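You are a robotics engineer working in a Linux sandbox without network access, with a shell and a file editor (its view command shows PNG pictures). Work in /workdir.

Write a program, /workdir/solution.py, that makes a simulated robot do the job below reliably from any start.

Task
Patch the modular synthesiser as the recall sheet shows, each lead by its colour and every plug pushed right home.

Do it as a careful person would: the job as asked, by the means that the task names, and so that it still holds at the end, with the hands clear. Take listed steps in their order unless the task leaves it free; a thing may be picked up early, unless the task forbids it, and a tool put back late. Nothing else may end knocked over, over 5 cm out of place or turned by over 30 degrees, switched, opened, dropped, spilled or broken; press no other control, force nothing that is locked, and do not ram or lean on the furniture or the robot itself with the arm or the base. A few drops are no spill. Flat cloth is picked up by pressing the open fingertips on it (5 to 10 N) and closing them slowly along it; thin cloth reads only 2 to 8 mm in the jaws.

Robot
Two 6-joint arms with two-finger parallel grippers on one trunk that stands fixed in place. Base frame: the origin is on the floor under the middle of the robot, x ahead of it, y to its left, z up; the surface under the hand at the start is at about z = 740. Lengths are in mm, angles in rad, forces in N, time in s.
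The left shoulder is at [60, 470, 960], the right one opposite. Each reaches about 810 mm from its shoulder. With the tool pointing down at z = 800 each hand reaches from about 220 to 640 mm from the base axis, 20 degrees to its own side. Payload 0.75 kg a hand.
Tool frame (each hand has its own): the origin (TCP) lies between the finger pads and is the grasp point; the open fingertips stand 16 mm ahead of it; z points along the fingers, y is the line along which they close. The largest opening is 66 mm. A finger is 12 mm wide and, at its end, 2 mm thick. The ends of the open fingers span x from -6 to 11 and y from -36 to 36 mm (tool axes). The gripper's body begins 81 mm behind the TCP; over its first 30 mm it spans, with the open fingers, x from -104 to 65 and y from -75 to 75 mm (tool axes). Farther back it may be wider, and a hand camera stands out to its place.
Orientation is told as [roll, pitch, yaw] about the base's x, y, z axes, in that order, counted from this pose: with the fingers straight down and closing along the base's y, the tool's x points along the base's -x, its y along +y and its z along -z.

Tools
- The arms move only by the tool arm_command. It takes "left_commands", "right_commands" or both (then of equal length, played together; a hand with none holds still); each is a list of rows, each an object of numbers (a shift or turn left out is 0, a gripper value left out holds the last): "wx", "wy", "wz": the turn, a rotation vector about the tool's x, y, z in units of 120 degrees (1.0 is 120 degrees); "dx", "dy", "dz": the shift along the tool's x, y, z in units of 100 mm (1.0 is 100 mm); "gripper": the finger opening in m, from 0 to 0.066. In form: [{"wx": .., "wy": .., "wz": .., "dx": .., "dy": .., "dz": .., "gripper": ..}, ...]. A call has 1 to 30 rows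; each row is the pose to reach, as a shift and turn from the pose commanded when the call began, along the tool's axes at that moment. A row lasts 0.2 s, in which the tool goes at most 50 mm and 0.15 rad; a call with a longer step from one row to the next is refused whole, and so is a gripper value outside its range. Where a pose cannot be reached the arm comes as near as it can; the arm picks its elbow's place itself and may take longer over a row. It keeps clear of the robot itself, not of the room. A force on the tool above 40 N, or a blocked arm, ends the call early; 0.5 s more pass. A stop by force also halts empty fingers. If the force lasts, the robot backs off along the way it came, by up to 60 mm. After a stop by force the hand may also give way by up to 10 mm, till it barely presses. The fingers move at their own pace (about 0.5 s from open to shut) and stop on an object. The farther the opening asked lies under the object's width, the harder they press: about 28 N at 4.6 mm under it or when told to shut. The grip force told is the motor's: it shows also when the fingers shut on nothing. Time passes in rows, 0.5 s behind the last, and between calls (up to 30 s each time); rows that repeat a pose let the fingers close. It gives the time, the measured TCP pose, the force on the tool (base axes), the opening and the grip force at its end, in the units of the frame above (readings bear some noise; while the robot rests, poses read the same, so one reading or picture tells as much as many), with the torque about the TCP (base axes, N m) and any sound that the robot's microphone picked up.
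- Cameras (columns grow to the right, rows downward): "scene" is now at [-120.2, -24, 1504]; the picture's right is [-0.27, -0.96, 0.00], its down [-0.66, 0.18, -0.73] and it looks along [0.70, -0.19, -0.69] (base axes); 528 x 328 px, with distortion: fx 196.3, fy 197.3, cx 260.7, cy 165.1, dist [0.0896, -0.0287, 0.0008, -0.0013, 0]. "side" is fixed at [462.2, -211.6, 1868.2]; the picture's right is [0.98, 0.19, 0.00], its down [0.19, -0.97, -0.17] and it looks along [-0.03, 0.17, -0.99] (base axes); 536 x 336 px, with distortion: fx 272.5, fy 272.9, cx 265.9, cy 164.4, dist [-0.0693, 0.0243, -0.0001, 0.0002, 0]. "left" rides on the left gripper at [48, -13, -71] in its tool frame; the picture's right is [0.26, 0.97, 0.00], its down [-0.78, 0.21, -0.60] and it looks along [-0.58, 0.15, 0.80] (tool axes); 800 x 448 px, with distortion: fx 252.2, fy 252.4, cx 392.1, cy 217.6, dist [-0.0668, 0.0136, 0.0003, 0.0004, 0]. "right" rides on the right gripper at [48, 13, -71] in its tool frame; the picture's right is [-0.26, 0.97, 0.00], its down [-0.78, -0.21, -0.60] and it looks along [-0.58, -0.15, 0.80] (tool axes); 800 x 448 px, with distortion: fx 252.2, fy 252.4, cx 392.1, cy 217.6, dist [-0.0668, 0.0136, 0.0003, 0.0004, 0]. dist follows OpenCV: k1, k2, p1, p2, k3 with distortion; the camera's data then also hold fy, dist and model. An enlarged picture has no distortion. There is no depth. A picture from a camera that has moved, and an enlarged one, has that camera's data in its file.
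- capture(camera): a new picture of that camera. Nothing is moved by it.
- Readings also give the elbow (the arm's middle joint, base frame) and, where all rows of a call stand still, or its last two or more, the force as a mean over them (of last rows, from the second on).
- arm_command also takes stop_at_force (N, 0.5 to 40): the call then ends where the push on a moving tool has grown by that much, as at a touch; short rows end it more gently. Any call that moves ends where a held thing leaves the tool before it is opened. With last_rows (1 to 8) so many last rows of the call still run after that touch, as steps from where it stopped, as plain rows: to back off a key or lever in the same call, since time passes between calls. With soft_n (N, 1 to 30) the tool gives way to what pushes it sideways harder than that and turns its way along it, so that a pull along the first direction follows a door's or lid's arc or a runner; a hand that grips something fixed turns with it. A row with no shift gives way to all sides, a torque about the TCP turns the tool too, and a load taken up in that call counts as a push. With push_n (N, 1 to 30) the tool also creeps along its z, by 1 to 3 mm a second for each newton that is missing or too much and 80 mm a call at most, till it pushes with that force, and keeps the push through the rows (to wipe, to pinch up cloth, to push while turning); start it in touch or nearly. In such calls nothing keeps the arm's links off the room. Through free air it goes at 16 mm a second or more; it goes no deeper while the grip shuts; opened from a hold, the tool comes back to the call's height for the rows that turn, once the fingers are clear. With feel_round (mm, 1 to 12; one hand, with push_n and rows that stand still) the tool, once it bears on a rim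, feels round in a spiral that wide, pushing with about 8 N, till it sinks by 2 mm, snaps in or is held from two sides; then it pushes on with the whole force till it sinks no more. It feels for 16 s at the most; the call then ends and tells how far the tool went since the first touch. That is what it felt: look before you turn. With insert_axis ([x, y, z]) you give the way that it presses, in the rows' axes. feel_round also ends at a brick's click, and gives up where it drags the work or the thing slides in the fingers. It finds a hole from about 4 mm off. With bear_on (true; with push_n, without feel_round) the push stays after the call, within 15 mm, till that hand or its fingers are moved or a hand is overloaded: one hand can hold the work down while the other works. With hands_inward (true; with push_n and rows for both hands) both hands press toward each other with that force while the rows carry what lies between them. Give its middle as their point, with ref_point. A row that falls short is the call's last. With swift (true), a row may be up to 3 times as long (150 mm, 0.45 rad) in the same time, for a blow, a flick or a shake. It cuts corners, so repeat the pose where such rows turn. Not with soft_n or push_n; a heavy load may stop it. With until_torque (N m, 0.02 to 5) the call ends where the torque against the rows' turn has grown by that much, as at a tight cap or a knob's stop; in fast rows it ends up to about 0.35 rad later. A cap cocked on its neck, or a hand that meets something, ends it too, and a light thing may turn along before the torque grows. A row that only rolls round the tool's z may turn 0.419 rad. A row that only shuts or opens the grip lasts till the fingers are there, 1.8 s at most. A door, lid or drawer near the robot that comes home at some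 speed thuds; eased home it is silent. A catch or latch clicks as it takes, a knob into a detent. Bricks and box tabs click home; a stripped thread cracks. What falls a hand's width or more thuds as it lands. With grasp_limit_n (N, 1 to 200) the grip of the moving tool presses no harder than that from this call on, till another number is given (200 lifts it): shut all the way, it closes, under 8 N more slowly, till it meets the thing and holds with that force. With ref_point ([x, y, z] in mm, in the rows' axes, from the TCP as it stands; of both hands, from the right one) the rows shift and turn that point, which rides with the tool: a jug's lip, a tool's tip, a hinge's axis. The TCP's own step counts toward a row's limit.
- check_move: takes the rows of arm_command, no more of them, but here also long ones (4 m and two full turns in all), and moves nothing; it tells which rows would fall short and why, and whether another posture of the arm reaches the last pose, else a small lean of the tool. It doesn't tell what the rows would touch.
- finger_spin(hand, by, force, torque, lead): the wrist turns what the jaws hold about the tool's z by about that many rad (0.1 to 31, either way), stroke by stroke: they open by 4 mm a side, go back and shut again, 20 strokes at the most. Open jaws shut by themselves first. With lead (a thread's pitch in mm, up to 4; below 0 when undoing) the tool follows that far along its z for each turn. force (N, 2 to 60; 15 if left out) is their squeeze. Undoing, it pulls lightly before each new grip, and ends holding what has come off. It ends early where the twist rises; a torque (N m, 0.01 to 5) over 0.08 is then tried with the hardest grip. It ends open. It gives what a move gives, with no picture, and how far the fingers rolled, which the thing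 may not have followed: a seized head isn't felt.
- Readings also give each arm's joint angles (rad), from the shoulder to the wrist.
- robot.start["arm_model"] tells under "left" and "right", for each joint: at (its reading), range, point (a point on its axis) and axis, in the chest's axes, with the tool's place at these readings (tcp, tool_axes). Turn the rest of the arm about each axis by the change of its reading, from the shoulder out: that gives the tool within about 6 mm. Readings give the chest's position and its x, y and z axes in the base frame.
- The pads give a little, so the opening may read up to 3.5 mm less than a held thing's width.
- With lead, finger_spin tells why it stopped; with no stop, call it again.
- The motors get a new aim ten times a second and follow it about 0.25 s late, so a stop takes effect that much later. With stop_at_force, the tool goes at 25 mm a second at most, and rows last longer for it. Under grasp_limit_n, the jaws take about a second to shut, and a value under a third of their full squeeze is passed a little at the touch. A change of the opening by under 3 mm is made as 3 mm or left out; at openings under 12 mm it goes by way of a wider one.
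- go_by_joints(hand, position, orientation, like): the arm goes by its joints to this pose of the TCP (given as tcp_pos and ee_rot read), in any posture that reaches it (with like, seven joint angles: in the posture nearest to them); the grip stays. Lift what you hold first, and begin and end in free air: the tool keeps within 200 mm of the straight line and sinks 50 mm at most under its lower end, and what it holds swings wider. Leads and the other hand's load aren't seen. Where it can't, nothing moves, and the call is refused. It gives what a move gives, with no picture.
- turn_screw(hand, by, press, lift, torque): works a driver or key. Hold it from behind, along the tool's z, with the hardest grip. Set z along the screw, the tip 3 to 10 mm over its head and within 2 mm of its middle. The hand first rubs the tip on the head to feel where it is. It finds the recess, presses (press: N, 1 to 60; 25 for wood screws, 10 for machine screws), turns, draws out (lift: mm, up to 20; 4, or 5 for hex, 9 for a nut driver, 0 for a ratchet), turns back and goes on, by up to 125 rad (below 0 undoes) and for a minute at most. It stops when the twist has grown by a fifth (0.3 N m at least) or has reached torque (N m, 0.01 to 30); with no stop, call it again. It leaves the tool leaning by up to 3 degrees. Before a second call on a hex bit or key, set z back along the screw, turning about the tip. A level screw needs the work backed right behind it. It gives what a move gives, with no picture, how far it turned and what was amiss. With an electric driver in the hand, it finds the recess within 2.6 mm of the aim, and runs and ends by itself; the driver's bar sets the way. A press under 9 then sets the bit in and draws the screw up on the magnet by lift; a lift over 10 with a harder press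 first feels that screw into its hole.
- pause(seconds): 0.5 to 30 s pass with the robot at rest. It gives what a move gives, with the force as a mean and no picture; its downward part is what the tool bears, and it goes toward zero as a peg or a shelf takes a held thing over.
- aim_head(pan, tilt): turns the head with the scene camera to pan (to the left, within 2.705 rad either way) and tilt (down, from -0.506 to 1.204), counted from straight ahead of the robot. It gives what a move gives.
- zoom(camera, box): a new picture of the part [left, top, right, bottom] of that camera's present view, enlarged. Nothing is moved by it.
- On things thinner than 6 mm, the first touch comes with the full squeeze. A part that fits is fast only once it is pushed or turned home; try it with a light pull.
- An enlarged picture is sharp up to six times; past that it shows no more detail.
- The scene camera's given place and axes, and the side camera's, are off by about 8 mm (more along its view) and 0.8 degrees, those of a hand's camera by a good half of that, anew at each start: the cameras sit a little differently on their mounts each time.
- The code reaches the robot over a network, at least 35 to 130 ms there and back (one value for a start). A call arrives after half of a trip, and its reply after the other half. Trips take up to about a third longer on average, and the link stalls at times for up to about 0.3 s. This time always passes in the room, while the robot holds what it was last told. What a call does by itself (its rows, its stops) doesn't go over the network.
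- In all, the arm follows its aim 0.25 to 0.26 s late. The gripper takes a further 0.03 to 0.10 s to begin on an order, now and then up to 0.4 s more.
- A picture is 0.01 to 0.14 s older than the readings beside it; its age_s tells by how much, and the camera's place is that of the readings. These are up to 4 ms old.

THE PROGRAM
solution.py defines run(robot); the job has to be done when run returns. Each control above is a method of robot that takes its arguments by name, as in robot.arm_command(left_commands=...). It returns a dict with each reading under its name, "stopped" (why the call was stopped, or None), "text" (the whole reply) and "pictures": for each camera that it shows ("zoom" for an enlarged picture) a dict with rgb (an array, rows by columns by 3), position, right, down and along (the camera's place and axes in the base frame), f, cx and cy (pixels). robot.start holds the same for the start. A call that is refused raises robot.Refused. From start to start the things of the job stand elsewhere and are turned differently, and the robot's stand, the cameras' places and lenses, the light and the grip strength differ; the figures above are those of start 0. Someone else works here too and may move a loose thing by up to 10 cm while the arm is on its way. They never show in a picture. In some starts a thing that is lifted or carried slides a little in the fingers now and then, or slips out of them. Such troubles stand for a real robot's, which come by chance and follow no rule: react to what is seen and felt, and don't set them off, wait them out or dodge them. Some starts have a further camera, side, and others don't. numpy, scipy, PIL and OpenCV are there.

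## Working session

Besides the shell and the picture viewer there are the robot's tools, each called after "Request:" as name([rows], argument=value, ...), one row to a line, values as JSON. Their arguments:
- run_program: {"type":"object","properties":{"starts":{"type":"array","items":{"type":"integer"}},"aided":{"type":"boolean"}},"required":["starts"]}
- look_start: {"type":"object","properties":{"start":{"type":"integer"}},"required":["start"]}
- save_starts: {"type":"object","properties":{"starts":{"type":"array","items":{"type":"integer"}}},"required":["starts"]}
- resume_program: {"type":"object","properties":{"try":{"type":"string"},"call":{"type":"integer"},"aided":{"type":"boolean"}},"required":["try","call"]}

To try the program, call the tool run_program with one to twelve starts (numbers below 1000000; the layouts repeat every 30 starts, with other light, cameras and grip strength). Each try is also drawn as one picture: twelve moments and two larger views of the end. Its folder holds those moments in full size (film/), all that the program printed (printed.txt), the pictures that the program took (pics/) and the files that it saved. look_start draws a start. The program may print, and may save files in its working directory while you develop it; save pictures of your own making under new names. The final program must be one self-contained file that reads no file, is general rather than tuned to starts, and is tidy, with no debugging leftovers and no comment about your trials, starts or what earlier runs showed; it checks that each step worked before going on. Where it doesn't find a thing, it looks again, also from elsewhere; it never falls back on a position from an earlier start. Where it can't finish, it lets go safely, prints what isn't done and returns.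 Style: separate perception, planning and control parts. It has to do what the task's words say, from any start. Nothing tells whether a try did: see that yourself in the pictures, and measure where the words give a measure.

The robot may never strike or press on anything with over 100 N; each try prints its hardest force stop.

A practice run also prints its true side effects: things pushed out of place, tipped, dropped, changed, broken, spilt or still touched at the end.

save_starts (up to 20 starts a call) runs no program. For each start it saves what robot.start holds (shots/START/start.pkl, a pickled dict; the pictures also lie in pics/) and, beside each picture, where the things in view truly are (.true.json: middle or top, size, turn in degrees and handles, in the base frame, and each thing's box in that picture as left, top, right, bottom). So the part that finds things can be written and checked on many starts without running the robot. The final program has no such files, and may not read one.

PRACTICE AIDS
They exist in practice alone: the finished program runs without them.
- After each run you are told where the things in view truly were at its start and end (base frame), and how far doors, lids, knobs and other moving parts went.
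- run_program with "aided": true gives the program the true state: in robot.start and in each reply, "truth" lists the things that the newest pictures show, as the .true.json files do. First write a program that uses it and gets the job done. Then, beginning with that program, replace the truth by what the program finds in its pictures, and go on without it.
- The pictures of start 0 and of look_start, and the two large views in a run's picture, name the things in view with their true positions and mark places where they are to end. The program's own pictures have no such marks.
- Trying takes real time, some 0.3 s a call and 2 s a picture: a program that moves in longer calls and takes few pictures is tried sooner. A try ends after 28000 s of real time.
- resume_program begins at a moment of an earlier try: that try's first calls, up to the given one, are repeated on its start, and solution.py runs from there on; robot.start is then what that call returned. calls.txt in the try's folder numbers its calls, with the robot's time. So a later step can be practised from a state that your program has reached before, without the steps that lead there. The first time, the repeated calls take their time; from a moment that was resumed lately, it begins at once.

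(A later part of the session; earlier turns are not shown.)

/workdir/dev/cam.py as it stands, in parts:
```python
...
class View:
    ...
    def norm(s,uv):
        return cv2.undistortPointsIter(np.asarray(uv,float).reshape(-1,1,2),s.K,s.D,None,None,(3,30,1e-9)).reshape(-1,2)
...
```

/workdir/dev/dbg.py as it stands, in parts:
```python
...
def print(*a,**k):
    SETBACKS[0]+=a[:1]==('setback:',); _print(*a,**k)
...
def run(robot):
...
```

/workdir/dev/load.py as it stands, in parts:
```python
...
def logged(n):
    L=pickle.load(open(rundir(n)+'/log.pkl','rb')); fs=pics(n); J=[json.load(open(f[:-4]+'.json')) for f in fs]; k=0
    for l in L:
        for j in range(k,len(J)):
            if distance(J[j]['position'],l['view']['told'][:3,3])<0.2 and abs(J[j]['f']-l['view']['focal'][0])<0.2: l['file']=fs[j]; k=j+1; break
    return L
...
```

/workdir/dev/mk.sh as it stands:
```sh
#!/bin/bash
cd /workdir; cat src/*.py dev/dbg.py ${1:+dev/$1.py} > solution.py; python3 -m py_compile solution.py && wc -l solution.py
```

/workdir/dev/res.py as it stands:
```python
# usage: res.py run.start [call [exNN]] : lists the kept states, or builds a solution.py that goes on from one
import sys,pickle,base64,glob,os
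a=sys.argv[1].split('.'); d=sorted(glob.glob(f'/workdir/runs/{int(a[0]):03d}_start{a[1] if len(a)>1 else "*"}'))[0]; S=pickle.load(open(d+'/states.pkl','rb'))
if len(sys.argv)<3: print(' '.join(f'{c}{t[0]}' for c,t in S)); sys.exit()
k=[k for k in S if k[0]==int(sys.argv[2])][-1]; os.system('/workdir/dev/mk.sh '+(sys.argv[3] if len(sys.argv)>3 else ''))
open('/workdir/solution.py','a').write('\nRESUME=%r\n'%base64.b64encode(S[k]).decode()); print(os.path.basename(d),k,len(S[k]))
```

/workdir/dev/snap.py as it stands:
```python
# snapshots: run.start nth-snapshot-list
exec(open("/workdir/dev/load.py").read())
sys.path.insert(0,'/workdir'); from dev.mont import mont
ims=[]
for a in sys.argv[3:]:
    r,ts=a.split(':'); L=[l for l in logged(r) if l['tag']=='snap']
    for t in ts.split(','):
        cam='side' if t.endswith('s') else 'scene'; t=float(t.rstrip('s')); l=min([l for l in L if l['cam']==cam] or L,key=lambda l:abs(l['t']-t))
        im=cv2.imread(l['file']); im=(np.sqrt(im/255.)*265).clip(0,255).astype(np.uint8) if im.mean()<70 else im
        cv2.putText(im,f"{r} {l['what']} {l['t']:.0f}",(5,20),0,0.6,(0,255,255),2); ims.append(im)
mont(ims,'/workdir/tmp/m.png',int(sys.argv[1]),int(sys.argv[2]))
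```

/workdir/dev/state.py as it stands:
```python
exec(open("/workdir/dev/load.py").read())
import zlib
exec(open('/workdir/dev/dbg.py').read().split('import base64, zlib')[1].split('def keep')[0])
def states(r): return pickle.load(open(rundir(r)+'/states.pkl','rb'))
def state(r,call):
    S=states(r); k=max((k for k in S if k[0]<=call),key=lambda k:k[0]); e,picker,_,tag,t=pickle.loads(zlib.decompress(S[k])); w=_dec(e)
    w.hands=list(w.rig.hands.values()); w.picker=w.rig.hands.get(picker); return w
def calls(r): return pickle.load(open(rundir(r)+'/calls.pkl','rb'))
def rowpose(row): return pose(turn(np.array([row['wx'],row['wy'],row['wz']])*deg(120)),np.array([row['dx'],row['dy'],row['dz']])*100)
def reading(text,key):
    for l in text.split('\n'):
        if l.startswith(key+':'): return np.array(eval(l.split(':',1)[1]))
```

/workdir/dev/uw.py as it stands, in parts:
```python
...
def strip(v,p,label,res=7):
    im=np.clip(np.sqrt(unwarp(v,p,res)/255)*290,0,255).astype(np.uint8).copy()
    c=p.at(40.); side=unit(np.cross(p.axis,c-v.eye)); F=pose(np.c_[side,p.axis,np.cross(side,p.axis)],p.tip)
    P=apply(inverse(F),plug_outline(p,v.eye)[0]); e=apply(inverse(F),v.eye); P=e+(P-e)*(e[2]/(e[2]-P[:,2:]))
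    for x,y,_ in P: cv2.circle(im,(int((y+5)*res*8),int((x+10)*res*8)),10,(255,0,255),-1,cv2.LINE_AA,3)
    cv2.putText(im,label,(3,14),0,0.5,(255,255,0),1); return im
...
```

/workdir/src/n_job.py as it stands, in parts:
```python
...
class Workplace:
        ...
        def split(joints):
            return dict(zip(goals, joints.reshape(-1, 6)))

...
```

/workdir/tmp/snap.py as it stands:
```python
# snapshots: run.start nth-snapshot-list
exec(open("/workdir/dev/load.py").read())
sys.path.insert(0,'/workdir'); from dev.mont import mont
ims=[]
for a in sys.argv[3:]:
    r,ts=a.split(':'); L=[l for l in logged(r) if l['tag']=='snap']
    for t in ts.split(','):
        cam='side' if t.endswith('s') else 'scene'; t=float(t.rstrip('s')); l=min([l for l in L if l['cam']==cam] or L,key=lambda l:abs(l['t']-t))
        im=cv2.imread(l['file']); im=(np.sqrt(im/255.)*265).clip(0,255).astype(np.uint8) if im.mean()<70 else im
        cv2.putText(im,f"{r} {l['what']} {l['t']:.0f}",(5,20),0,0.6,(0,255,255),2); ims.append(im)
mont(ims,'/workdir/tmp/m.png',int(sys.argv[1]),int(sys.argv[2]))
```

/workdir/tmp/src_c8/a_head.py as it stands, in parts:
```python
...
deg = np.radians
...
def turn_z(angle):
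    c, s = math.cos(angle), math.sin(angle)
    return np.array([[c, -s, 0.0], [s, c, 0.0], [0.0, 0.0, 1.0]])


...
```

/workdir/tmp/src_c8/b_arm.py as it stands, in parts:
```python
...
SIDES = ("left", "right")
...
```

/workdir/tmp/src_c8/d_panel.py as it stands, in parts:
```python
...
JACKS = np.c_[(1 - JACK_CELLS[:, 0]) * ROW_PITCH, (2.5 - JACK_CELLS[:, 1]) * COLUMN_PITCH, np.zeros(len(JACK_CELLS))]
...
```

```bash
cd /workdir && for s in 118 132 128; do echo "== $s"; grep -E "setback|hoist|hooked|HEARD|>patch_lead|anchor" runs/060_start$s/printed.txt | cut -c1-130; done
```

```text
== 118
>patch_lead green t=95 c=53
  >hoist green right t=108 c=65
    anchor [ 389.3 -233.7  745. ]
    hoist 13 30
    hoisted True [ 298.9 -298.2 1234.3] [-1.4 -1.7 -3.5] 12.0
setback: the synthesiser has been shifted
setback: the green plug does not show in the right hand
>patch_lead green t=157 c=97
setback: the right hand got a poor grip on the green plug
setback: the green plug was not seen to hang still
>patch_lead yellow t=403 c=245
  >hoist yellow left t=420 c=259
    anchor [450.5  54.7 745. ]
    hoist 13 30
    hoisted False [409.8 103.7 920.3] [ 1.9 -1.2 -4.8] 12.0
    hoist 20 30
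    hoisted False [387.7 124.1 916.9] [ 1.5 -0.4 -5. ] 12.0
    hoist 27 30
    hoisted True [ 274.2  240.9 1239.7] [-0.7  1.  -3. ] 12.0
setback: the synthesiser has been shifted
setback: no posture was found to pass the yellow plug on
setback: no posture was found to pass the yellow plug on
setback: no posture was found to pass the yellow plug on
setback: no posture was found to pass the yellow plug on
setback: no posture was found to pass the yellow plug on
>patch_lead red t=489 c=321
    HEARD heard: thud
>patch_lead purple t=652 c=414
setback: the right hand got a poor grip on the purple plug
>patch_lead purple t=686 c=447
setback: the purple plug did not go home in FILTER OUT
setback: the purple plug did not go home in FILTER OUT
>patch_lead blue t=994 c=642
>patch_lead white t=1188 c=748
>patch_lead yellow t=1382 c=866
setback: the yellow plug does not show in ENVELOPE GATE
setback: the left hand was stopped (stopped in row 4 (left hand): the force on the tool passed its limit at 45 N (the readings are
FAILED 1850.8 RuntimeError('too many setbacks') ['run:2617', 'job:2614', 'work:2518']
== 132
>patch_lead green t=101 c=57
  >hoist green right t=116 c=70
    anchor [ 467.9 -127.1  745. ]
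    hoist 13 30
    hoisted True [ 376.  -196.5 1240.5] [-2.6 -2.3 -3.5] 12.2
setback: the green plug does not show in the right hand
setback: the green plug does not show in the right hand
setback: the synthesiser has been shifted
>patch_lead green t=164 c=101
  >hoist green right t=177 c=113
    anchor [ 391.2 -140.1  745. ]
    hoist 13 30
    hoisted True [ 308.4 -219.8 1237.1] [-1.  -2.4 -2.9] 12.4
>patch_lead yellow t=362 c=210
>patch_lead white t=545 c=326
>patch_lead red t=733 c=440
setback: the synthesiser has been shifted
>patch_lead purple t=925 c=560
>patch_lead blue t=1163 c=669
setback: the synthesiser has been shifted
setback: no clear way was found
setback: no clear way was found
setback: no clear way was found
setback: no clear way was found
setback: no clear way was found
setback: no clear way was found
setback: no clear way was found
setback: no clear way was found
setback: no clear way was found
setback: no clear way was found
FAILED 1291.0 RuntimeError('too many setbacks') ['run:2617', 'job:2614', 'work:2513', 'patch_lead:2461']
== 128
>patch_lead green t=94 c=53
  >hoist green right t=104 c=64
    anchor [ 388.9 -228.4  745. ]
    hoist 13 30
    hoisted True [ 298.1 -292.1 1234.1] [-0.8 -0.5 -2.3] 12.1
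setback: the green plug does not show in the right hand
setback: the left hand can't reach [ 369.  -17. 1340.]
setback: no posture was found to pass the green plug on
setback: no posture was found to pass the green plug on
setback: no posture was found to pass the green plug on
setback: no posture was found to pass the green plug on
>patch_lead green t=189 c=135
>patch_lead white t=357 c=245
>patch_lead red t=541 c=349
>patch_lead purple t=674 c=441
>patch_lead blue t=846 c=549
    HEARD heard: thud
setback: the synthesiser has been shifted
setback: the blue plug does not show in the left hand
>patch_lead blue t=907 c=594
  >hoist blue left t=921 c=607
    anchor [430.2 157.  745. ]
    hoist 13 30
    hoisted True [ 345.   232.9 1238.6] [-2.8  0.9 -3.8] 12.1
setback: the blue plug does not show in the left hand
setback: no posture was found to pass the blue plug on
setback: no posture was found to pass the blue plug on
setback: no posture was found to pass the blue plug on
setback: no posture was found to pass the blue plug on
setback: no posture was found to pass the blue plug on
>patch_lead blue t=975 c=666
setback: the right hand was stopped (stopped in row 13 (right hand): the arm was blocked; the commanded pose is now the measured o
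FAILED 1065.1 RuntimeError('too many setbacks') ['run:2617', 'job:2614', 'work:2513', 'patch_lead:2461']
```

```bash
cd /workdir && for s in 115 65; do echo "== $s"; grep -E "setback|hoist|hooked|HEARD|>patch_lead|anchor" runs/060_start$s/printed.txt | cut -c1-150; done; sed -n '/>patch_lead blue t=1163/,$p' runs/060_start132/printed.txt | grep -v "chose at\|fit#" | cut -c1-150 | head -60
```

```text
== 115
>patch_lead green t=92 c=53
>patch_lead yellow t=283 c=158
setback: the left hand got a poor grip on the yellow plug
>patch_lead yellow t=325 c=195
setback: the left hand got a poor grip on the yellow plug
>patch_lead yellow t=367 c=232
setback: the left hand got a poor grip on the yellow plug
>patch_lead yellow t=407 c=268
setback: the left hand got a poor grip on the yellow plug
>patch_lead yellow t=446 c=303
setback: the left hand got a poor grip on the yellow plug
>patch_lead yellow t=484 c=338
>patch_lead white t=703 c=470
>patch_lead red t=909 c=583
setback: the red plug is not where the right hand looked for it
>patch_lead blue t=1130 c=707
setback: the blue plug did not go home in AMPLIFIER LEVEL
setback: the blue plug did not go home in AMPLIFIER LEVEL
>patch_lead purple t=1380 c=871
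setback: the synthesiser has been shifted
setback: a free move was cut short (stopped in row 11 (right hand): the force on the tool passed its limit at 40 N (the readings are from after the st
    HEARD heard: thud
setback: a free move was cut short (stopped in row 7 (right hand): the arm was blocked; the commanded pose is now the measured one)
setback: the left hand does not hold the purple plug
      HEARD heard: pop
setback: the left hand can't reach [ 375. -177.  950.]
setback: the synthesiser has been shifted
setback: the purple plug did not go home in AMPLIFIER IN
FAILED 1800.7 RuntimeError('too many setbacks') ['run:2617', 'job:2614', 'work:2513', 'patch_lead:2461']
== 65
>patch_lead green t=97 c=56
    hooked [  1.9  -4.8 -15.1]
setback: the left hand was stopped (stopped in row 7 (left hand): the arm was blocked; the commanded pose is now the measured one)
setback: a free move was cut short (stopped in row 5 (left hand): the force on the tool passed its limit at 40 N (the readings are from after the stop
setback: a free move was cut short (stopped in row 6 (left hand): the force on the tool passed its limit at 40 N (the readings are from after the stop
setback: a free move was cut short (stopped in row 5 (left hand): the arm was blocked; the commanded pose is now the measured one)
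setback: the synthesiser has been shifted
setback: a free move was cut short (stopped in row 8 (left hand): the force on the tool passed its limit at 40 N (the readings are from after the stop
setback: a free move was cut short (stopped in row 9 (left hand): the force on the tool passed its limit at 40 N (the readings are from after the stop
>patch_lead yellow t=287 c=172
setback: the yellow plug is not where the left hand looked for it
setback: the synthesiser has been shifted
>patch_lead yellow t=336 c=197
setback: the left hand was stopped (stopped in row 4 (left hand): the force on the tool passed its limit at 47 N (the readings are from after the stop
>patch_lead white t=394 c=229
setback: the white plug did not go home in OSCILLATOR PITCH
>patch_lead red t=773 c=375
>patch_lead purple t=1086 c=490
setback: the right hand got a poor grip on the purple plug
>patch_lead purple t=1141 c=523
>patch_lead blue t=1509 c=658
setback: the left hand was stopped (stopped in row 3 (left hand): the force on the tool passed its limit at 43 N (the readings are from after the stop
>patch_lead yellow t=1567 c=692
setback: the yellow plug does not show in the left hand
>patch_lead blue t=1629 c=727
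setback: the blue plug is not where the left hand looked for it
FAILED 1658.6 RuntimeError('too many setbacks') ['run:2617', 'job:2614', 'work:2512']
>patch_lead blue t=1163 c=669
  plan blue [('left', 3), ('right', 13)]
  >pick blue left t=1165 c=670
    down [2.6 1.2 1.5] [0.1 0.8 1.1]
    grip#226 left 1.5 0.94
    holds at 13.0 slant -89.3 [ 0.2 11.5] 4.9
  grip#227 left 0.3 0.93
  holds at 13.1 slant -89.8 [ 0.2 11.8] 4.9
  >lift blue left t=1182 c=685
  panel check 0.37 [0. 0.]
  plan blue [('left', 3), ('right', 13)]
  >hand_over blue left t=1195 c=689
    handover [ 327.1   45.6 1401.3] [-0.9 -0.3 -0.2]
    grip#228 left 0.3 0.96
    holds at 12.8 slant -90.2 [ 0.1 11.9] 4.9
    grip#232 right 1.5 0.78
    holds at 51.3 slant 51.1 [0.1 5.7] 13.0
    grip#233 right 0.3 0.84
    holds at 51.1 slant 51.2 [0.1 5.9] 13.0
  plan blue [('left', 3), ('right', 13)]
  >hang blue right t=1218 c=703
  grip#234 right 0.3 0.79
  holds at 51.2 slant 51.7 [0.1 5.9] 13.0
  >take blue left 3 t=1222 c=705
    swing 1.3
    hangs [ 265.3  -91.5 1040.5] [-0.  0.  1.] [ 5.8 -6.  -3.5]
    receded 6.8
    grip#241 left 1.5 0.88
    holds at 49.7 slant 54.7 [0.2 4.2] 13.0
  plan blue [('left', 3), ('right', 13)]
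  >insert blue left 3 t=1236 c=717
    azimuth 28 [ 1.1  0.4  2.3 -1.1  1.   2.6]
    grip#242 left 0.3 0.88
    holds at 49.7 slant 54.8 [0.3 4.3] 12.7
    grip#243 right 0.3 0.87
    holds at 50.7 slant 52.3 [0.1 5.8] 12.4
    panel check 0.32 [0. 0.]
    jack 0.62 [-0.1 -0.2  1.4]
    grip#246 left 0.3 0.93
    holds at 50.1 slant 54.8 [0.3 3.8] 12.7
    probe [ 0.1  0.1 -1.5] [-3.5  2.6  4.4]
    probe [ 1.8  0.4 -1.3] [-1.9 -0.5  8.3]
    probe [ 1.4  0.6 -2.9] [-0.2  0.   1.3]
    probe [ 0.8  0.4 -6. ] [1.  0.4 1.4]
    push 8 11.5 [-0.5  0.3  5.9] False
    push 14 10.0 [-2.6  1.1 13.8] False
    push 19 -0.7 [-0.3  1.4 15.1] True
  plan blue [('right', 13)]
  >insert blue right 13 t=1272 c=737
    azimuth 12 [ 1.3  0.8  1.4 -1.2  0.8  2. ]
    STOPPED 738 left  (row 9: the arm would meet the robot's body; short by 38.0 mm and 0.14 rad)
    grip#247 right 0.3 0.90
    holds at 50.9 slant 52.8 [0.2 6.1] 12.2
    panel check 0.04 [2.  0.1] 0.35 [-29.3  32.7] 9.6
setback: the synthesiser has been shifted
  >recover blue t=1291 c=746
    grip#250 right 0.3 0.87
    holds at 50.9 slant 53.0 [0.2 6.1] 12.2
    panel check 0.36 [0. 0.]
  plan blue [('right', 13)]
```

```bash
cd /workdir && grep -nE "panel \[|panel check.*\] .*\]|shifted|out of reach|STOPPED" runs/060_start132/printed.txt | cut -c1-170 | head -30; sed -n '/>patch_lead red t=733/,/>patch_lead purple/p' runs/060_start132/printed.txt | grep -v "chose at\|fit#\|grip#" | cut -c1-150 | tail -42
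```

```text
2:  panel [420.   56.9 800. ] -3.9100421087218287 0.47220537923479755
3:  panel check 0.12 [10.9 -2.4] 0.68 [ 10.4 -14.4] 1.8
34:    panel check 0.05 [-8.5 -6.4] 0.69 [-41.1  -3.3] 13.9
35:setback: the synthesiser has been shifted
360:  panel check 0.04 [-10.2  -1.7] 0.46 [-33.1 126.2] 20.0
361:setback: the synthesiser has been shifted
631:    STOPPED 738 left  (row 9: the arm would meet the robot's body; short by 38.0 mm and 0.14 rad)
634:    panel check 0.04 [2.  0.1] 0.35 [-29.3  32.7] 9.6
635:setback: the synthesiser has been shifted
    holds at 51.5 slant 50.8 [0.1 3.4] 12.2
  plan red [('left', 7), ('right', 9)]
  >insert red left 7 t=816 c=492
    azimuth 12 [ 1.2  0.5  2.  -1.1  1.   2.3]
    holds at 51.6 slant 50.6 [0.2 3.1] 12.2
    holds at 50.1 slant 51.8 [0.1 6.7] 12.4
    panel check 0.46 [0. 0.]
    panel check 0.42 [1. 0.]
    jack 0.00 [0. 0. 0.]
    panel check 0.44 [0. 0.]
    panel check 0.56 [1. 0.]
    holds at 51.8 slant 50.7 [0.2 3. ] 12.2
    probe [0.9 0.5 1.2] [-4.2  4.9  7.9]
    probe [1.8 0.2 1.2] [-4.   2.6  9.5]
    probe [1.9 0.2 1.2] [-3.   1.6 10.5]
    probe [-1.4  0.  -1.8] [-1.9  0.9  1.8]
    probe [-1.4  0.3 -7.8] [-0.6 -1.5  1.3]
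    push 8 16.4 [-2.6  0.3  7.3] False
    push 14 11.0 [-2.9  1.3 12.2] False
    push 19 0.3 [-1.4  2.1 16.2] True
  plan red [('right', 9)]
  >insert red right 9 t=867 c=521
    azimuth 88 [ 0.9  0.9  1.3  1.2  0.5 -1.5]
    holds at 50.3 slant 52.0 [0.1 6.6] 12.2
    panel check 0.34 [0. 0.]
    panel check 0.38 [0. 0.]
    jack 0.68 [-1.   0.3 -0.5]
    holds at 50.3 slant 52.1 [0.1 6.5] 12.2
    probe [1.4 0.6 0.4] [-0.8 -0.4  4. ]
    probe [ 0.9  0.3 -0. ] [-0.9 -2.2  3.2]
    probe [ 0.9  0.2 -0.1] [-3.  -4.5  6.9]
    probe [-0.7  0.7  3.8] [0.5 1.6 0.8]
    probe [ 0.7 -0.9  1.5] [-0.5 -1.  -0.1]
    probe [-0.1 -1.5 -3.3] [-1.5 -0.8  1.3]
    probe [ 0.1 -1.  -5.5] [-1.4 -2.7  1.4]
    push 8 19.1 [-1.2 -4.4  6.6] False
    push 14 16.8 [-1.6 -4.6 11.2] False
    push 19 10.2 [-1.5 -3.6 15.1] False
    push 24 -0.2 [-1.  -2.1 18.9] True
>take_stock red left False t=920 c=556
  lying left {'blue': [[530, 305, 747], [549, 323, 747]]} {'blue': 0.0}
>patch_lead purple t=925 c=560
```

View /workdir/runs/060_start132/film.png

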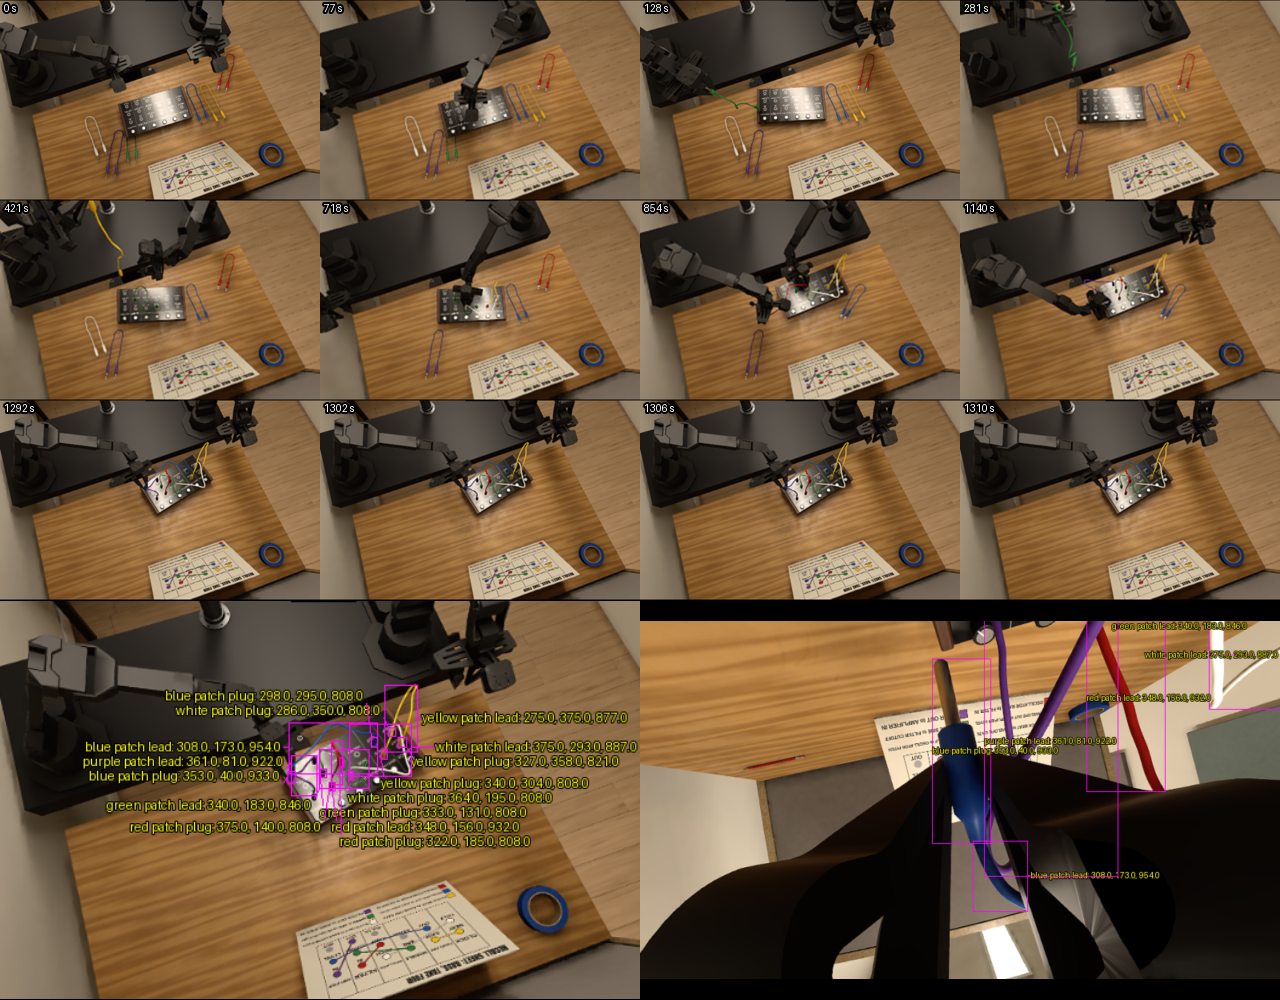

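```bash
cd /workdir && sed -n '318,362p' runs/060_start132/printed.txt | grep -v "chose at\|fit#\|grip#\|probe\|push" | cut -c1-150; cat > dev/cl.py <<'EOF'
# cl.py run.start a b : motion calls with poses and forces
exec(open('/workdir/dev/state.py').read())
r,a,b=sys.argv[1],int(sys.argv[2]),int(sys.argv[3])
for n,name,k,text,before in calls(r):
    if a<=n<=b and name=='arm_command':
        sides=[s for s in SIDES if s+'_commands' in k]
        print(n,f"t={float(text.split('t:')[1].split()[0]):.0f}",len(k[sides[0]+'_commands']),'bear' if 'push_n' in k else '',*[f"{s[0]} {reading(text,s+'_tcp_pos').round().astype(int)} F{reading(text,s+'_contact_force').round().astype(int)} g{float(reading(text,s+'_finger_gap')):.0f}" for s in sides],*[l[:50] for l in text.split('\n') if 'heard' in l or 'stopped' in l])
EOF
python3 dev/cl.py 60.132 425 456; python3 dev/cl.py 60.132 730 742
```

```text
    holds at 51.5 slant 50.4 [-0.   4.1] 12.7
  plan white [('left', 6)]
  >insert white left 6 t=668 c=401
    azimuth -28 [ 1.   0.6  1.7 -1.5  0.4  2. ]
    holds at 51.4 slant 50.6 [0.1 4.1] 12.7
    panel check 0.41 [0. 0.]
    jack 0.65 [0.1 0.3 0.3]
    holds at 51.2 slant 50.5 [0.1 4.4] 12.7
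>take_stock white right False t=728 c=436
  lying right {'purple': [[631, -277, 747], [651, -238, 748]]} {'purple': 0.0}
>patch_lead red t=733 c=440
  plan red [('right', 7), ('right', 9)]
  >pick red left t=735 c=441
    down [ 0.2 -0.2  1.8] [-0.1 -0.5  1.6]
    holds at 12.1 slant -90.1 [0.  8.5] 4.9
  holds at 12.1 slant -89.8 [0.1 8.5] 4.9
  >lift red left t=747 c=452
  panel check 0.04 [-10.2  -1.7] 0.46 [-33.1 126.2] 20.0
setback: the synthesiser has been shifted
  >recover red t=759 c=460
425 t=709 10 bear l [425  40 843] F[-2  1  7] g12
426 t=712 10 bear l [423  42 834] F[-1  1 11] g12
427 t=714 10 bear l [424  43 822] F[-4  6 20] g12 heard: snap
428 t=718 12 bear l [423  43 822] F[ 2 -2  1] g12
429 t=719 1  l [423  43 822] F[1 0 1] g24
430 t=721 6  l [389  61 849] F[ 2 -2 -2] g24
431 t=723 8  l [385  58 945] F[ 0  0 -2] g24
432 t=728 20  l [ 325  422 1064] F[ 2 -1  2] g24 r [ 334 -432 1067] F[-1  0 -1] g36
437 t=730 5  r [ 294 -383 1089] F[1 1 1] g36
439 t=733 8  r [ 473 -334 1081] F[-3 -1 -2] g36
441 t=735 8  r [ 335 -428 1064] F[2 1 1] g36
442 t=738 9  l [433 440 858] F[-3  0  0] g21
444 t=740 6  l [436 442 795] F[ 0 -1  1] g21
446 t=742 5  l [431 444 767] F[1 0 2] g21
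448 t=743 3  l [432 445 759] F[0 0 2] g21
449 t=744 2  l [432 445 759] F[-1 -1  3] g5
451 t=747 9  l [434 441 872] F[ 0 -1 -2] g5
453 t=750 14  l [ 388  457 1114] F[ 2 -1  1] g5
454 t=756 27  l [ 372  479 1249] F[ 0 -1 -3] g5
455 t=759 10  l [ 348  485 1361] F[0 0 0] g5
730 t=1256 3  l [335 288 841] F[1 0 1] g13
731 t=1259 10 bear l [334 288 830] F[-1  1  9] g12
732 t=1262 10 bear l [334 288 829] F[-1  1 14] g12
733 t=1264 10 bear l [334 288 819] F[ 2  1 14] g12 heard: snap
734 t=1267 12 bear l [334 288 819] F[ 4 -1  3] g12
735 t=1268 1  l [331 289 817] F[0 0 0] g24
736 t=1270 6  l [300 270 844] F[ 0  1 -2] g24
737 t=1272 8  l [300 266 942] F[ 0 -1 -2] g24
738 t=1275 28  l [212 483 894] F[ 11 -18  -2] g27
739 t=1278 14  l [ 318  444 1054] F[ 0  0 -1] g24
740 t=1291 29  r [338  48 951] F[ 1  5 -1] g12
```

```bash
cd /workdir && sed -n '/>patch_lead green/,/>patch_lead yellow/p' runs/060_start65/printed.txt | grep -E ">|azimuth|setback|hooked|panel check.*\].*\]" | cut -c1-110 | head -32; python3 dev/cl.py 60.65 120 168 | grep -v bear | tail -16; python3 dev/res.py 60.65; python3 - <<'EOF'
exec(open("/workdir/dev/load.py").read())
print([(l['what'],round(l['t']),l['cam']) for l in logged('60.65') if l['tag']=='snap'][:12])
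EOF
```

```text
>patch_lead green t=97 c=56
  >pick green right t=97 c=56
  >lift green right t=109 c=67
  >hang green right t=121 c=71
  >take green left 4 t=126 c=73
  >insert green left 4 t=139 c=84
    azimuth -20 [ 1.2  0.8  1.4 -1.1  0.6  1.7]
  >hand_over green right t=167 c=103
  >insert green left 10 t=198 c=118
    azimuth -84 [ 1.   1.   1.   0.8  0.4 -1.1]
    hooked [  1.9  -4.8 -15.1]
setback: the left hand was stopped (stopped in row 7 (left hand): the arm was blocked; the commanded pose is n
  >recover green t=242 c=148
setback: a free move was cut short (stopped in row 5 (left hand): the force on the tool passed its limit at 40
setback: a free move was cut short (stopped in row 6 (left hand): the force on the tool passed its limit at 40
setback: a free move was cut short (stopped in row 5 (left hand): the arm was blocked; the commanded pose is n
    panel check 0.08 [3.9 1.2] 0.43 [-17.8 117.7] 6.9
setback: the synthesiser has been shifted
setback: a free move was cut short (stopped in row 8 (left hand): the force on the tool passed its limit at 40
setback: a free move was cut short (stopped in row 9 (left hand): the force on the tool passed its limit at 40
>take_stock green right False t=279 c=168
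>patch_lead yellow t=287 c=172
144 t=242 7  l [321 -67 879] F[ 1 -6 -4] g24 stopped in row 7 (left hand): the arm was blocked;
149 t=243 1  l [320 -67 879] F[ 1 -6 -3] g24
150 t=245 6  l [297 -37 851] F[ 2 -2 -1] g24 stopped in row 6 (left hand): the force on the too
151 t=247 10  l [300 -28 885] F[  7 -20 -19] g24
152 t=249 28  l [306  -2 872] F[ 0 -1  0] g24 stopped in row 5 (left hand): the force on the too
153 t=250 1  l [306  -2 872] F[-1  1  0] g24
154 t=252 12  l [289  28 894] F[  5 -19 -19] g24
155 t=254 20  l [293  49 887] F[ 1 -4 -2] g24 stopped in row 6 (left hand): the force on the too
156 t=258 15  l [275  47 907] F[  6 -18 -23] g24
157 t=259 25  l [272  53 902] F[ 1 -4 -5] g24 stopped in row 5 (left hand): the arm was blocked;
159 t=262 24  l [269  71 894] F[ 0 -2 -2] g24 r [ 330 -439 1060] F[ 0  0 -1] g36 stopped in row 8 (left hand): the force on the too
160 t=264 24  l [265  90 892] F[ 0 -1  0] g24 stopped in row 9 (left hand): the force on the too
161 t=265 1  l [265  90 892] F[1 0 0] g24
162 t=269 15  l [281 109 947] F[ 0 -1 -1] g24
163 t=274 22  l [ 350  270 1018] F[ 3 -2  0] g24
164 t=279 22  l [ 340  418 1065] F[2 0 0] g24
47c 56a 71a 84a 103a 118a 168c 172a 188c 197a 220c 229a 248a 265a 287a 314a 344a 371c 375a 395a 411a 433a 459a 486c 490a 514c 523a 542a 567a 582a 602a 626a 654c 658a 683c 692a 718c 727a 744c
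[('setback', 242, 'side'), ('setback', 242, 'scene'), ('green', 279, 'side'), ('green', 279, 'scene'), ('setback', 301, 'side'), ('setback', 301, 'scene'), ('yellow', 312, 'side'), ('yellow', 312, 'scene'), ('setback', 358, 'side'), ('setback', 358, 'scene'), ('yellow', 370, 'side'), ('yellow', 370, 'scene')]
```

```bash
cd /workdir && python3 dev/cl.py 60.65 136 144; python3 dev/snap.py 2 700 60.65:242,242s,279,279s
```

```text
136 t=227 10 bear l [ 365 -162  834] F[ 2 -8 24] g12 heard: snap
137 t=230 12 bear l [ 361 -165  839] F[0 1 8] g12
138 t=231 1  l [ 361 -164  833] F[0 0 5] g24
139 t=233 6  l [ 351 -126  843] F[ 1 -5 -2] g24
140 t=235 9  l [ 350 -128  927] F[  2  -5 -15] g24
141 t=237 8  l [ 366 -132  888] F[ 0 -1  2] g24
142 t=238 1  l [ 366 -131  888] F[0 0 2] g24
143 t=240 8  l [329 -62 869] F[ 0 -3 -3] g24 stopped in row 8 (left hand): the arm was blocked;
144 t=242 7  l [321 -67 879] F[ 1 -6 -4] g24 stopped in row 7 (left hand): the arm was blocked;
```

View /workdir/tmp/m.png

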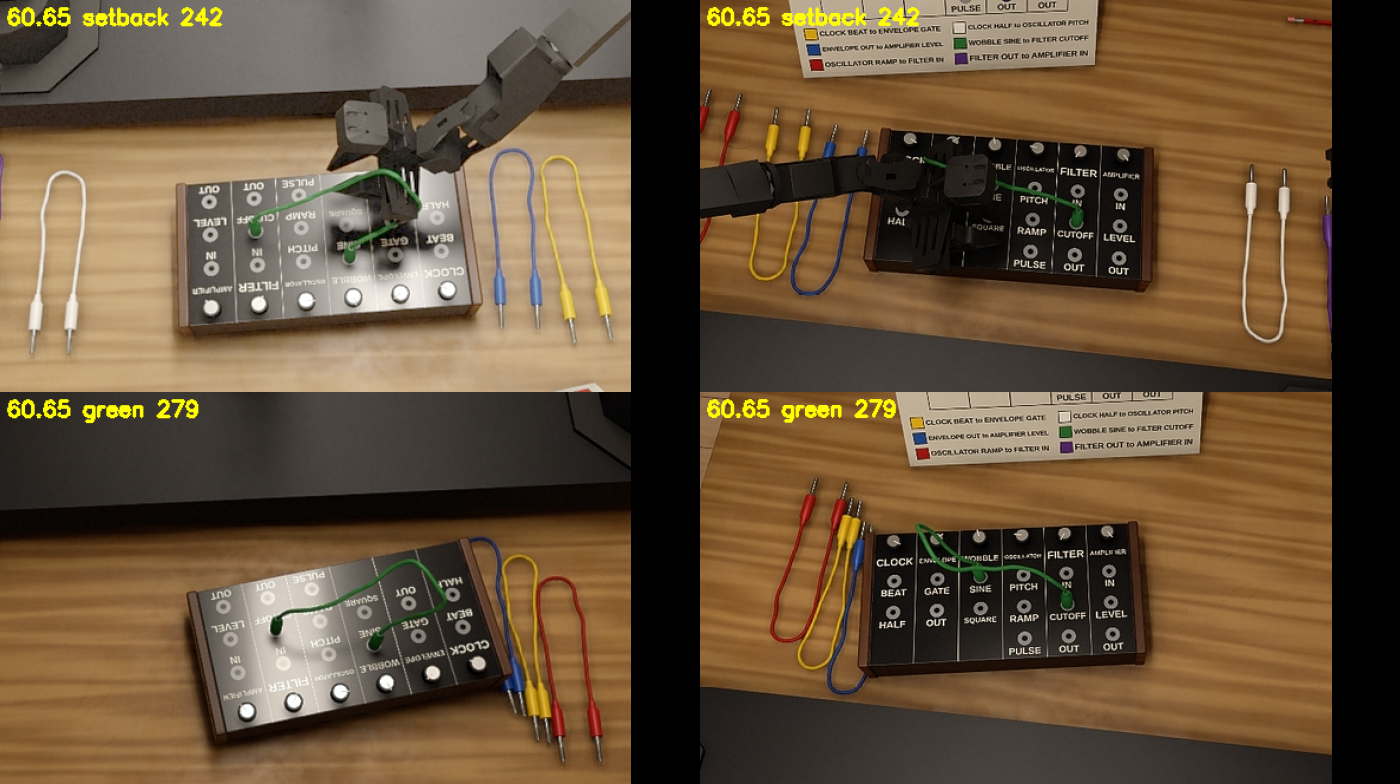

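```bash
cd /workdir && cat > dev/drape.py <<'EOF'
exec(open('/workdir/dev/state.py').read())
import re
PATCH=dict(yellow=(0,2),white=(1,6),blue=(3,13),green=(4,10),red=(7,9),purple=(11,12))
rows=[]
for d in sorted(sum((glob.glob(f'runs/{r}_start*') for r in sys.argv[1:]),[])):
    L=open(d+'/printed.txt').read().split('\n'); C={c[0]:c for c in pickle.load(open(d+'/calls.pkl','rb'))}
    yaw=[float(l.split(']')[1].split()[0]) for l in L if l.strip().startswith('panel [')][0]
    idx=[i for i,l in enumerate(L) if l.strip().startswith('>insert')]; done=collections.Counter()
    for a,b in zip(idx,idx[1:]+[len(L)]):
        _,col,side,jack,t,c=L[a].split(); jack=int(jack); seg=L[a:b]
        snap=[i for i,l in enumerate(seg) if l.strip().startswith('push') and 'True' in l]
        if not snap: continue
        done[col]+=1
        az=int([l for l in seg if 'azimuth' in l][0].split()[1]); oth=[j for j in PATCH[col] if j!=jack][0]
        v=turn_z(deg(yaw-az))@(JACKS[oth]-JACKS[jack]); th=np.degrees(np.arctan2(abs(v[1]),-v[0]))
        n=min(k for k in C if k>int(c[2:]) and 'heard: snap' in C[k][3]); mv=[k for k in sorted(C) if k>n and C[k][1]=='arm_command' and side+'_commands' in C[k][2]][2:5]
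        F=max(np.linalg.norm(reading(C[k][3],side+'_contact_force')) for k in mv)
        after=' '.join(seg[snap[-1]:]); ev=[e for e in ('shifted','cut short','hooked','was stopped') if e in after]
        rows.append((done[col]>1,th,col,d[5:],n,side,jack,az,v[:2].round(),round(F),ev))
for second in (False,True):
    R=[r for r in rows if r[0]==second]; print('second' if second else 'first',len(R))
    for lo in range(0,180,20):
        S=[r for r in R if lo<=r[1]<lo+20]; print(' ',lo,len(S),dict(collections.Counter(r[2][0] for r in S)))
        for r in S:
            if r[-1] or r[-2]>9: print('      ',round(r[1]),*r[2:])
EOF
python3 dev/drape.py 049 050 060
```

```text
first 200
  0 12 {'g': 3, 'y': 8, 'b': 1}
  20 6 {'g': 4, 'r': 1, 'p': 1}
  40 21 {'y': 5, 'g': 4, 'p': 3, 'b': 7, 'w': 1, 'r': 1}
       58 blue 060_start132 733 left 3 28 [-118. -190.] 21 []
  60 34 {'w': 13, 'g': 5, 'b': 9, 'y': 7}
  80 24 {'b': 7, 'g': 8, 'w': 7, 'y': 2}
  100 21 {'r': 7, 'w': 6, 'b': 5, 'g': 2, 'p': 1}
  120 13 {'r': 8, 'p': 1, 'g': 2, 'b': 1, 'w': 1}
  140 33 {'r': 17, 'p': 7, 'y': 1, 'g': 5, 'w': 3}
       157 purple 060_start115 954 right 11 -56 [94. 40.] 5 ['shifted', 'cut short']
  160 36 {'y': 9, 'g': 2, 'p': 20, 'b': 1, 'w': 4}
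       168 purple 049_start56 681 right 11 -28 [100. -22.] 23 ['shifted', 'cut short']
second 197
  0 1 {'w': 1}
  20 2 {'g': 2}
       25 green 050_start70 235 right 4 88 [-109.   50.] 24 ['shifted', 'cut short']
       24 green 060_start65 136 left 10 -84 [-109.   49.] 16 ['shifted', 'cut short', 'hooked', 'was stopped']
  40 9 {'w': 6, 'g': 3}
       55 white 050_start62 274 right 6 -16 [-99. 142.] 21 ['shifted']
       52 white 060_start132 427 left 6 -28 [-108.  136.] 4 ['shifted']
  60 31 {'g': 3, 'w': 20, 'b': 8}
       62 white 060_start129 365 right 6 -8 [-80. 154.] 13 []
       62 white 060_start67 356 right 6 -8 [-81. 153.] 19 ['shifted', 'hooked']
  80 25 {'g': 11, 'w': 3, 'b': 2, 'y': 9}
       89 green 049_start47 234 left 10 -28 [ -2. 120.] 4 ['cut short']
       86 green 050_start88 150 right 10 -20 [ -8. 120.] 2 ['shifted', 'cut short']
  100 15 {'y': 10, 'g': 3, 'r': 1, 'p': 1}
  120 31 {'y': 3, 'p': 21, 'g': 7}
       134 green 060_start118 232 right 10 120 [ 83. -87.] 2 ['shifted']
       133 purple 060_start128 536 right 12 100 [70. 75.] 3 ['shifted']
  140 51 {'r': 32, 'p': 9, 'b': 3, 'g': 5, 'y': 2}
       145 red 050_start80 516 right 9 92 [58. 41.] 4 ['shifted']
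       148 red 050_start98 524 right 9 96 [60. 37.] 3 ['shifted']
       153 yellow 060_start118 962 left 0 -112 [50. 25.] 2 ['was stopped']
       142 purple 060_start65 643 right 12 112 [81. 63.] 3 ['was stopped']
  160 32 {'r': 1, 'b': 17, 'y': 8, 'w': 4, 'p': 1, 'g': 1}
```

```bash
cd /workdir && python3 dev/cl.py 60.115 954 985 | grep -v bear; sed -n '/>patch_lead purple t=1380/,$p' runs/060_start115/printed.txt | grep -E ">|azimuth|setback|hooked|panel check.*\].*\]" | cut -c1-110 | head -14; python3 dev/cl.py 49.56 681 692 | grep -v bear; python3 - <<'EOF'
exec(open("/workdir/dev/load.py").read())
print([(l['what'],round(l['t'])) for l in logged('60.115') if l['tag']=='snap' and l['t']>1300 and l['cam']=='scene'])
EOF
```

```text
956 t=1497 1  r [ 392 -166  822] F[0 0 0] g24
957 t=1499 6  r [ 372 -138  853] F[ 1  0 -1] g24
958 t=1501 8  r [ 374 -140  954] F[ 0  1 -1] g24
959 t=1504 15  r [ 386 -307  975] F[-1  3 -4] g28 stopped in row 11 (right hand): the force on the t
965 t=1505 1  r [ 387 -307  976] F[ 0  2 -4] g28
966 t=1508 9  r [ 389 -287 1028] F[-2  0 -8] g28
967 t=1510 12  r [ 382 -329 1001] F[-3  0 -1] g28 heard: thud stopped in row 7 (right hand): the arm was blocked
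968 t=1510 1  r [ 382 -327 1001] F[-2 -1 -1] g28
969 t=1513 8  r [ 388 -314 1056] F[-3 -2 -1] g28
970 t=1515 9  r [ 344 -428 1065] F[1 1 2] g28
972 t=1522 22  l [ 306  -33 1091] F[0 1 0] g0
977 t=1523 1  l [ 306  -33 1091] F[-1  0  0] g24
978 t=1525 8  l [ 345   11 1092] F[-5  2  1] g24
979 t=1532 28  l [ 366  195 1073] F[ 2 -3  0] g24
980 t=1538 28  l [ 334  429 1066] F[ 2 -1  1] g24
982 t=1543 18  l [412 160 996] F[-2  3 -1] g24
983 t=1547 18  l [ 387 -158  957] F[-2  6 -1] g24
>patch_lead purple t=1380 c=871
  >pick purple right t=1382 c=872
  >lift purple right t=1396 c=885
  >hand_over purple right t=1409 c=889
  >hang purple left t=1436 c=906
  >take purple right 11 t=1438 c=908
  >insert purple right 11 t=1456 c=922
    azimuth -32 [ 1.1  0.6  1.8 -1.1  1.   2.3]
    >draw_out purple right 11 t=1464 c=931
setback: the synthesiser has been shifted
  >recover purple t=1468 c=936
  >insert purple right 11 t=1468 c=939
    azimuth -56 [ 1.1  0.7  1.5 -0.8  1.4  2.4]
  >hand_over purple left t=1501 c=958
683 t=1136 1  r [ 330 -222  825] F[ 0 -1  1] g24
684 t=1137 6  r [ 299 -210  851] F[ 4  0 -2] g24
685 t=1140 8  r [ 300 -212  937] F[ 12   1 -19] g24
686 t=1142 20  r [ 247 -264  927] F[ 2 -1 -1] g24 stopped in row 7 (right hand): the force on the to
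692 t=1143 1  r [ 247 -262  927] F[ 1  0 -1] g24
[('setback', 1337), ('blue', 1375), ('setback', 1468), ('setback', 1504), ('setback', 1522), ('setback', 1576), ('setback', 1801), ('end', 1801)]
```

```bash
cd /workdir && python3 dev/snap.py 3 520 60.115:1375,1468,1504,1504s,1522 49.56:1142; grep -n "azimuth" runs/049_start56/printed.txt | tail -3
```

```text
488:    azimuth -24 [ 1.2  0.8  1.4 -1.4  0.7  1.8]
507:    azimuth 96 [ 0.1  0.4  2.2  1.2  1.  -2.5]
574:    azimuth -28 [ 1.2  0.5  2.1 -1.1  1.1  2.6]
```

View /workdir/tmp/m.png

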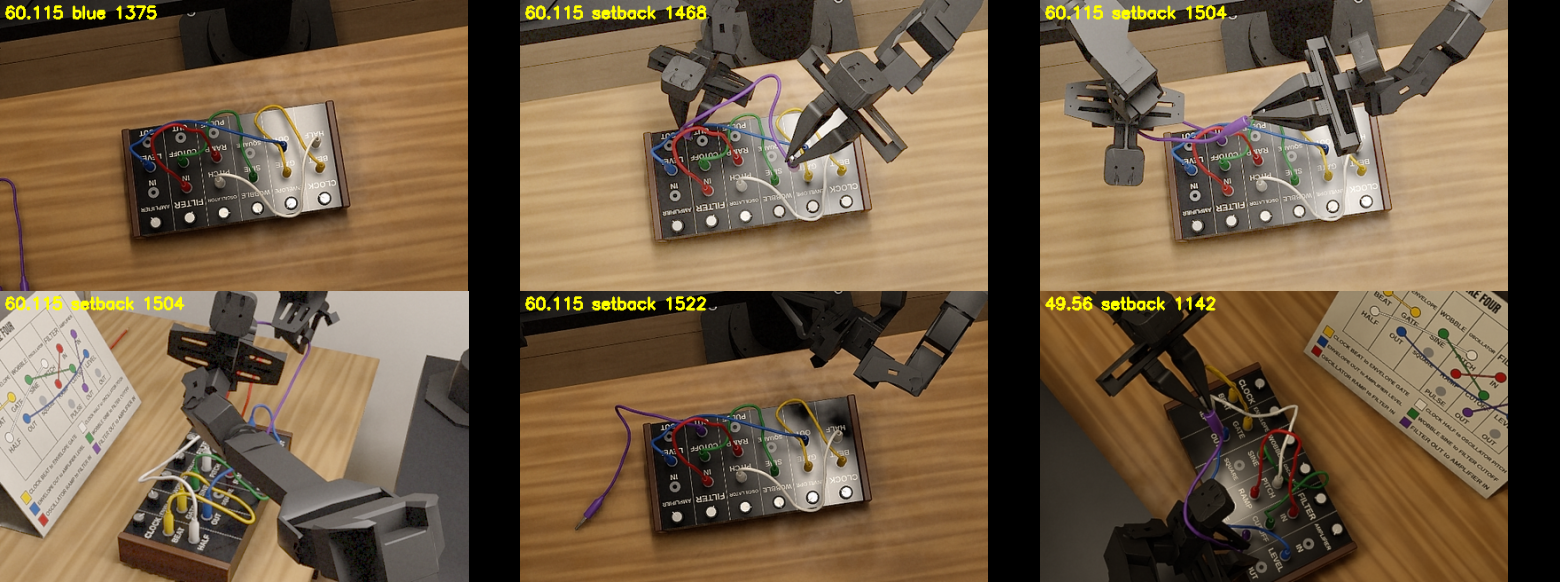

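```bash
cd /workdir && sed -n '/>patch_lead yellow t=283/,/>patch_lead white/p' runs/060_start115/printed.txt | grep -E ">|down|holds|setback|chose" | cut -c1-110 | head -42; echo; sed -n '/>hoist yellow/,/>patch_lead red/p' runs/060_start118/printed.txt | grep -E "holds|grip#|plan|panel check" | head -12 | cut -c1-110
```

```text
>patch_lead yellow t=283 c=158
  >pick yellow left t=286 c=159
    chose at 6.49
    down [ 1.9 -1.8  3.1] [-4.   1.2  6.3]
    holds at 47.9 slant -47.5 [ 0.  16.4] 12.6
setback: the left hand got a poor grip on the yellow plug
  >recover yellow t=304 c=178
>take_stock yellow left False t=311 c=186
>take_stock yellow right False t=317 c=190
>patch_lead yellow t=325 c=195
  >pick yellow left t=328 c=196
    chose at 8.37
    down [ 1.5 -1.8  3.5] [ 1.9 -1.1  5.5]
    holds at 52.6 slant -48.1 [ 0.9 18. ] 12.6
setback: the left hand got a poor grip on the yellow plug
  >recover yellow t=346 c=215
>take_stock yellow left False t=353 c=223
>take_stock yellow right False t=359 c=227
>patch_lead yellow t=367 c=232
  >pick yellow left t=370 c=233
    chose at 9.75
    down [ 1.9 -0.   3.3] [-5.8  5.2  6.1]
    holds at 54.0 slant -49.5 [ 1.6 19.6] 12.6
setback: the left hand got a poor grip on the yellow plug
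  >recover yellow t=387 c=251
>take_stock yellow left False t=393 c=259
>take_stock yellow right False t=399 c=263
>patch_lead yellow t=407 c=268
  >pick yellow left t=410 c=269
    chose at 12.68
    down [ 1.3 -0.9  3.2] [-2.   0.4  5.6]
    holds at 56.1 slant -45.9 [ 1.3 19.1] 12.6
setback: the left hand got a poor grip on the yellow plug
  >recover yellow t=426 c=286
>take_stock yellow left False t=432 c=294
>take_stock yellow right False t=438 c=298
>patch_lead yellow t=446 c=303
  >pick yellow left t=449 c=304
    chose at 15.83
    down [ 0.3 -0.2  2.9] [ 4.6 -1.7  6.1]
    holds at 52.7 slant -50.0 [ 0.9 17.8] 12.6
setback: the left hand got a poor grip on the yellow plug

  grip#94 left 0.3 0.44
  grip#94 left 4.0 0.55
  holds at 51.3 slant -99.4 [ 1.1 14.2] 12.0
  panel check 0.05 [-9.5  3.3] 0.64 [-47.9  18.8] 18.4
    grip#97 left 0.3 0.40
    grip#97 left 4.0 0.48
    grip#97 left 10.0 0.56
    holds at 38.3 slant -103.3 [-0.6 -3.1] 12.0
    panel check 0.65 [0. 0.]
  plan yellow [('left', 2), ('left', 0)]
    grip#100 left 0.3 0.47
    holds at 38.3 slant -103.3 [-0.7 -3.1] 12.0
```

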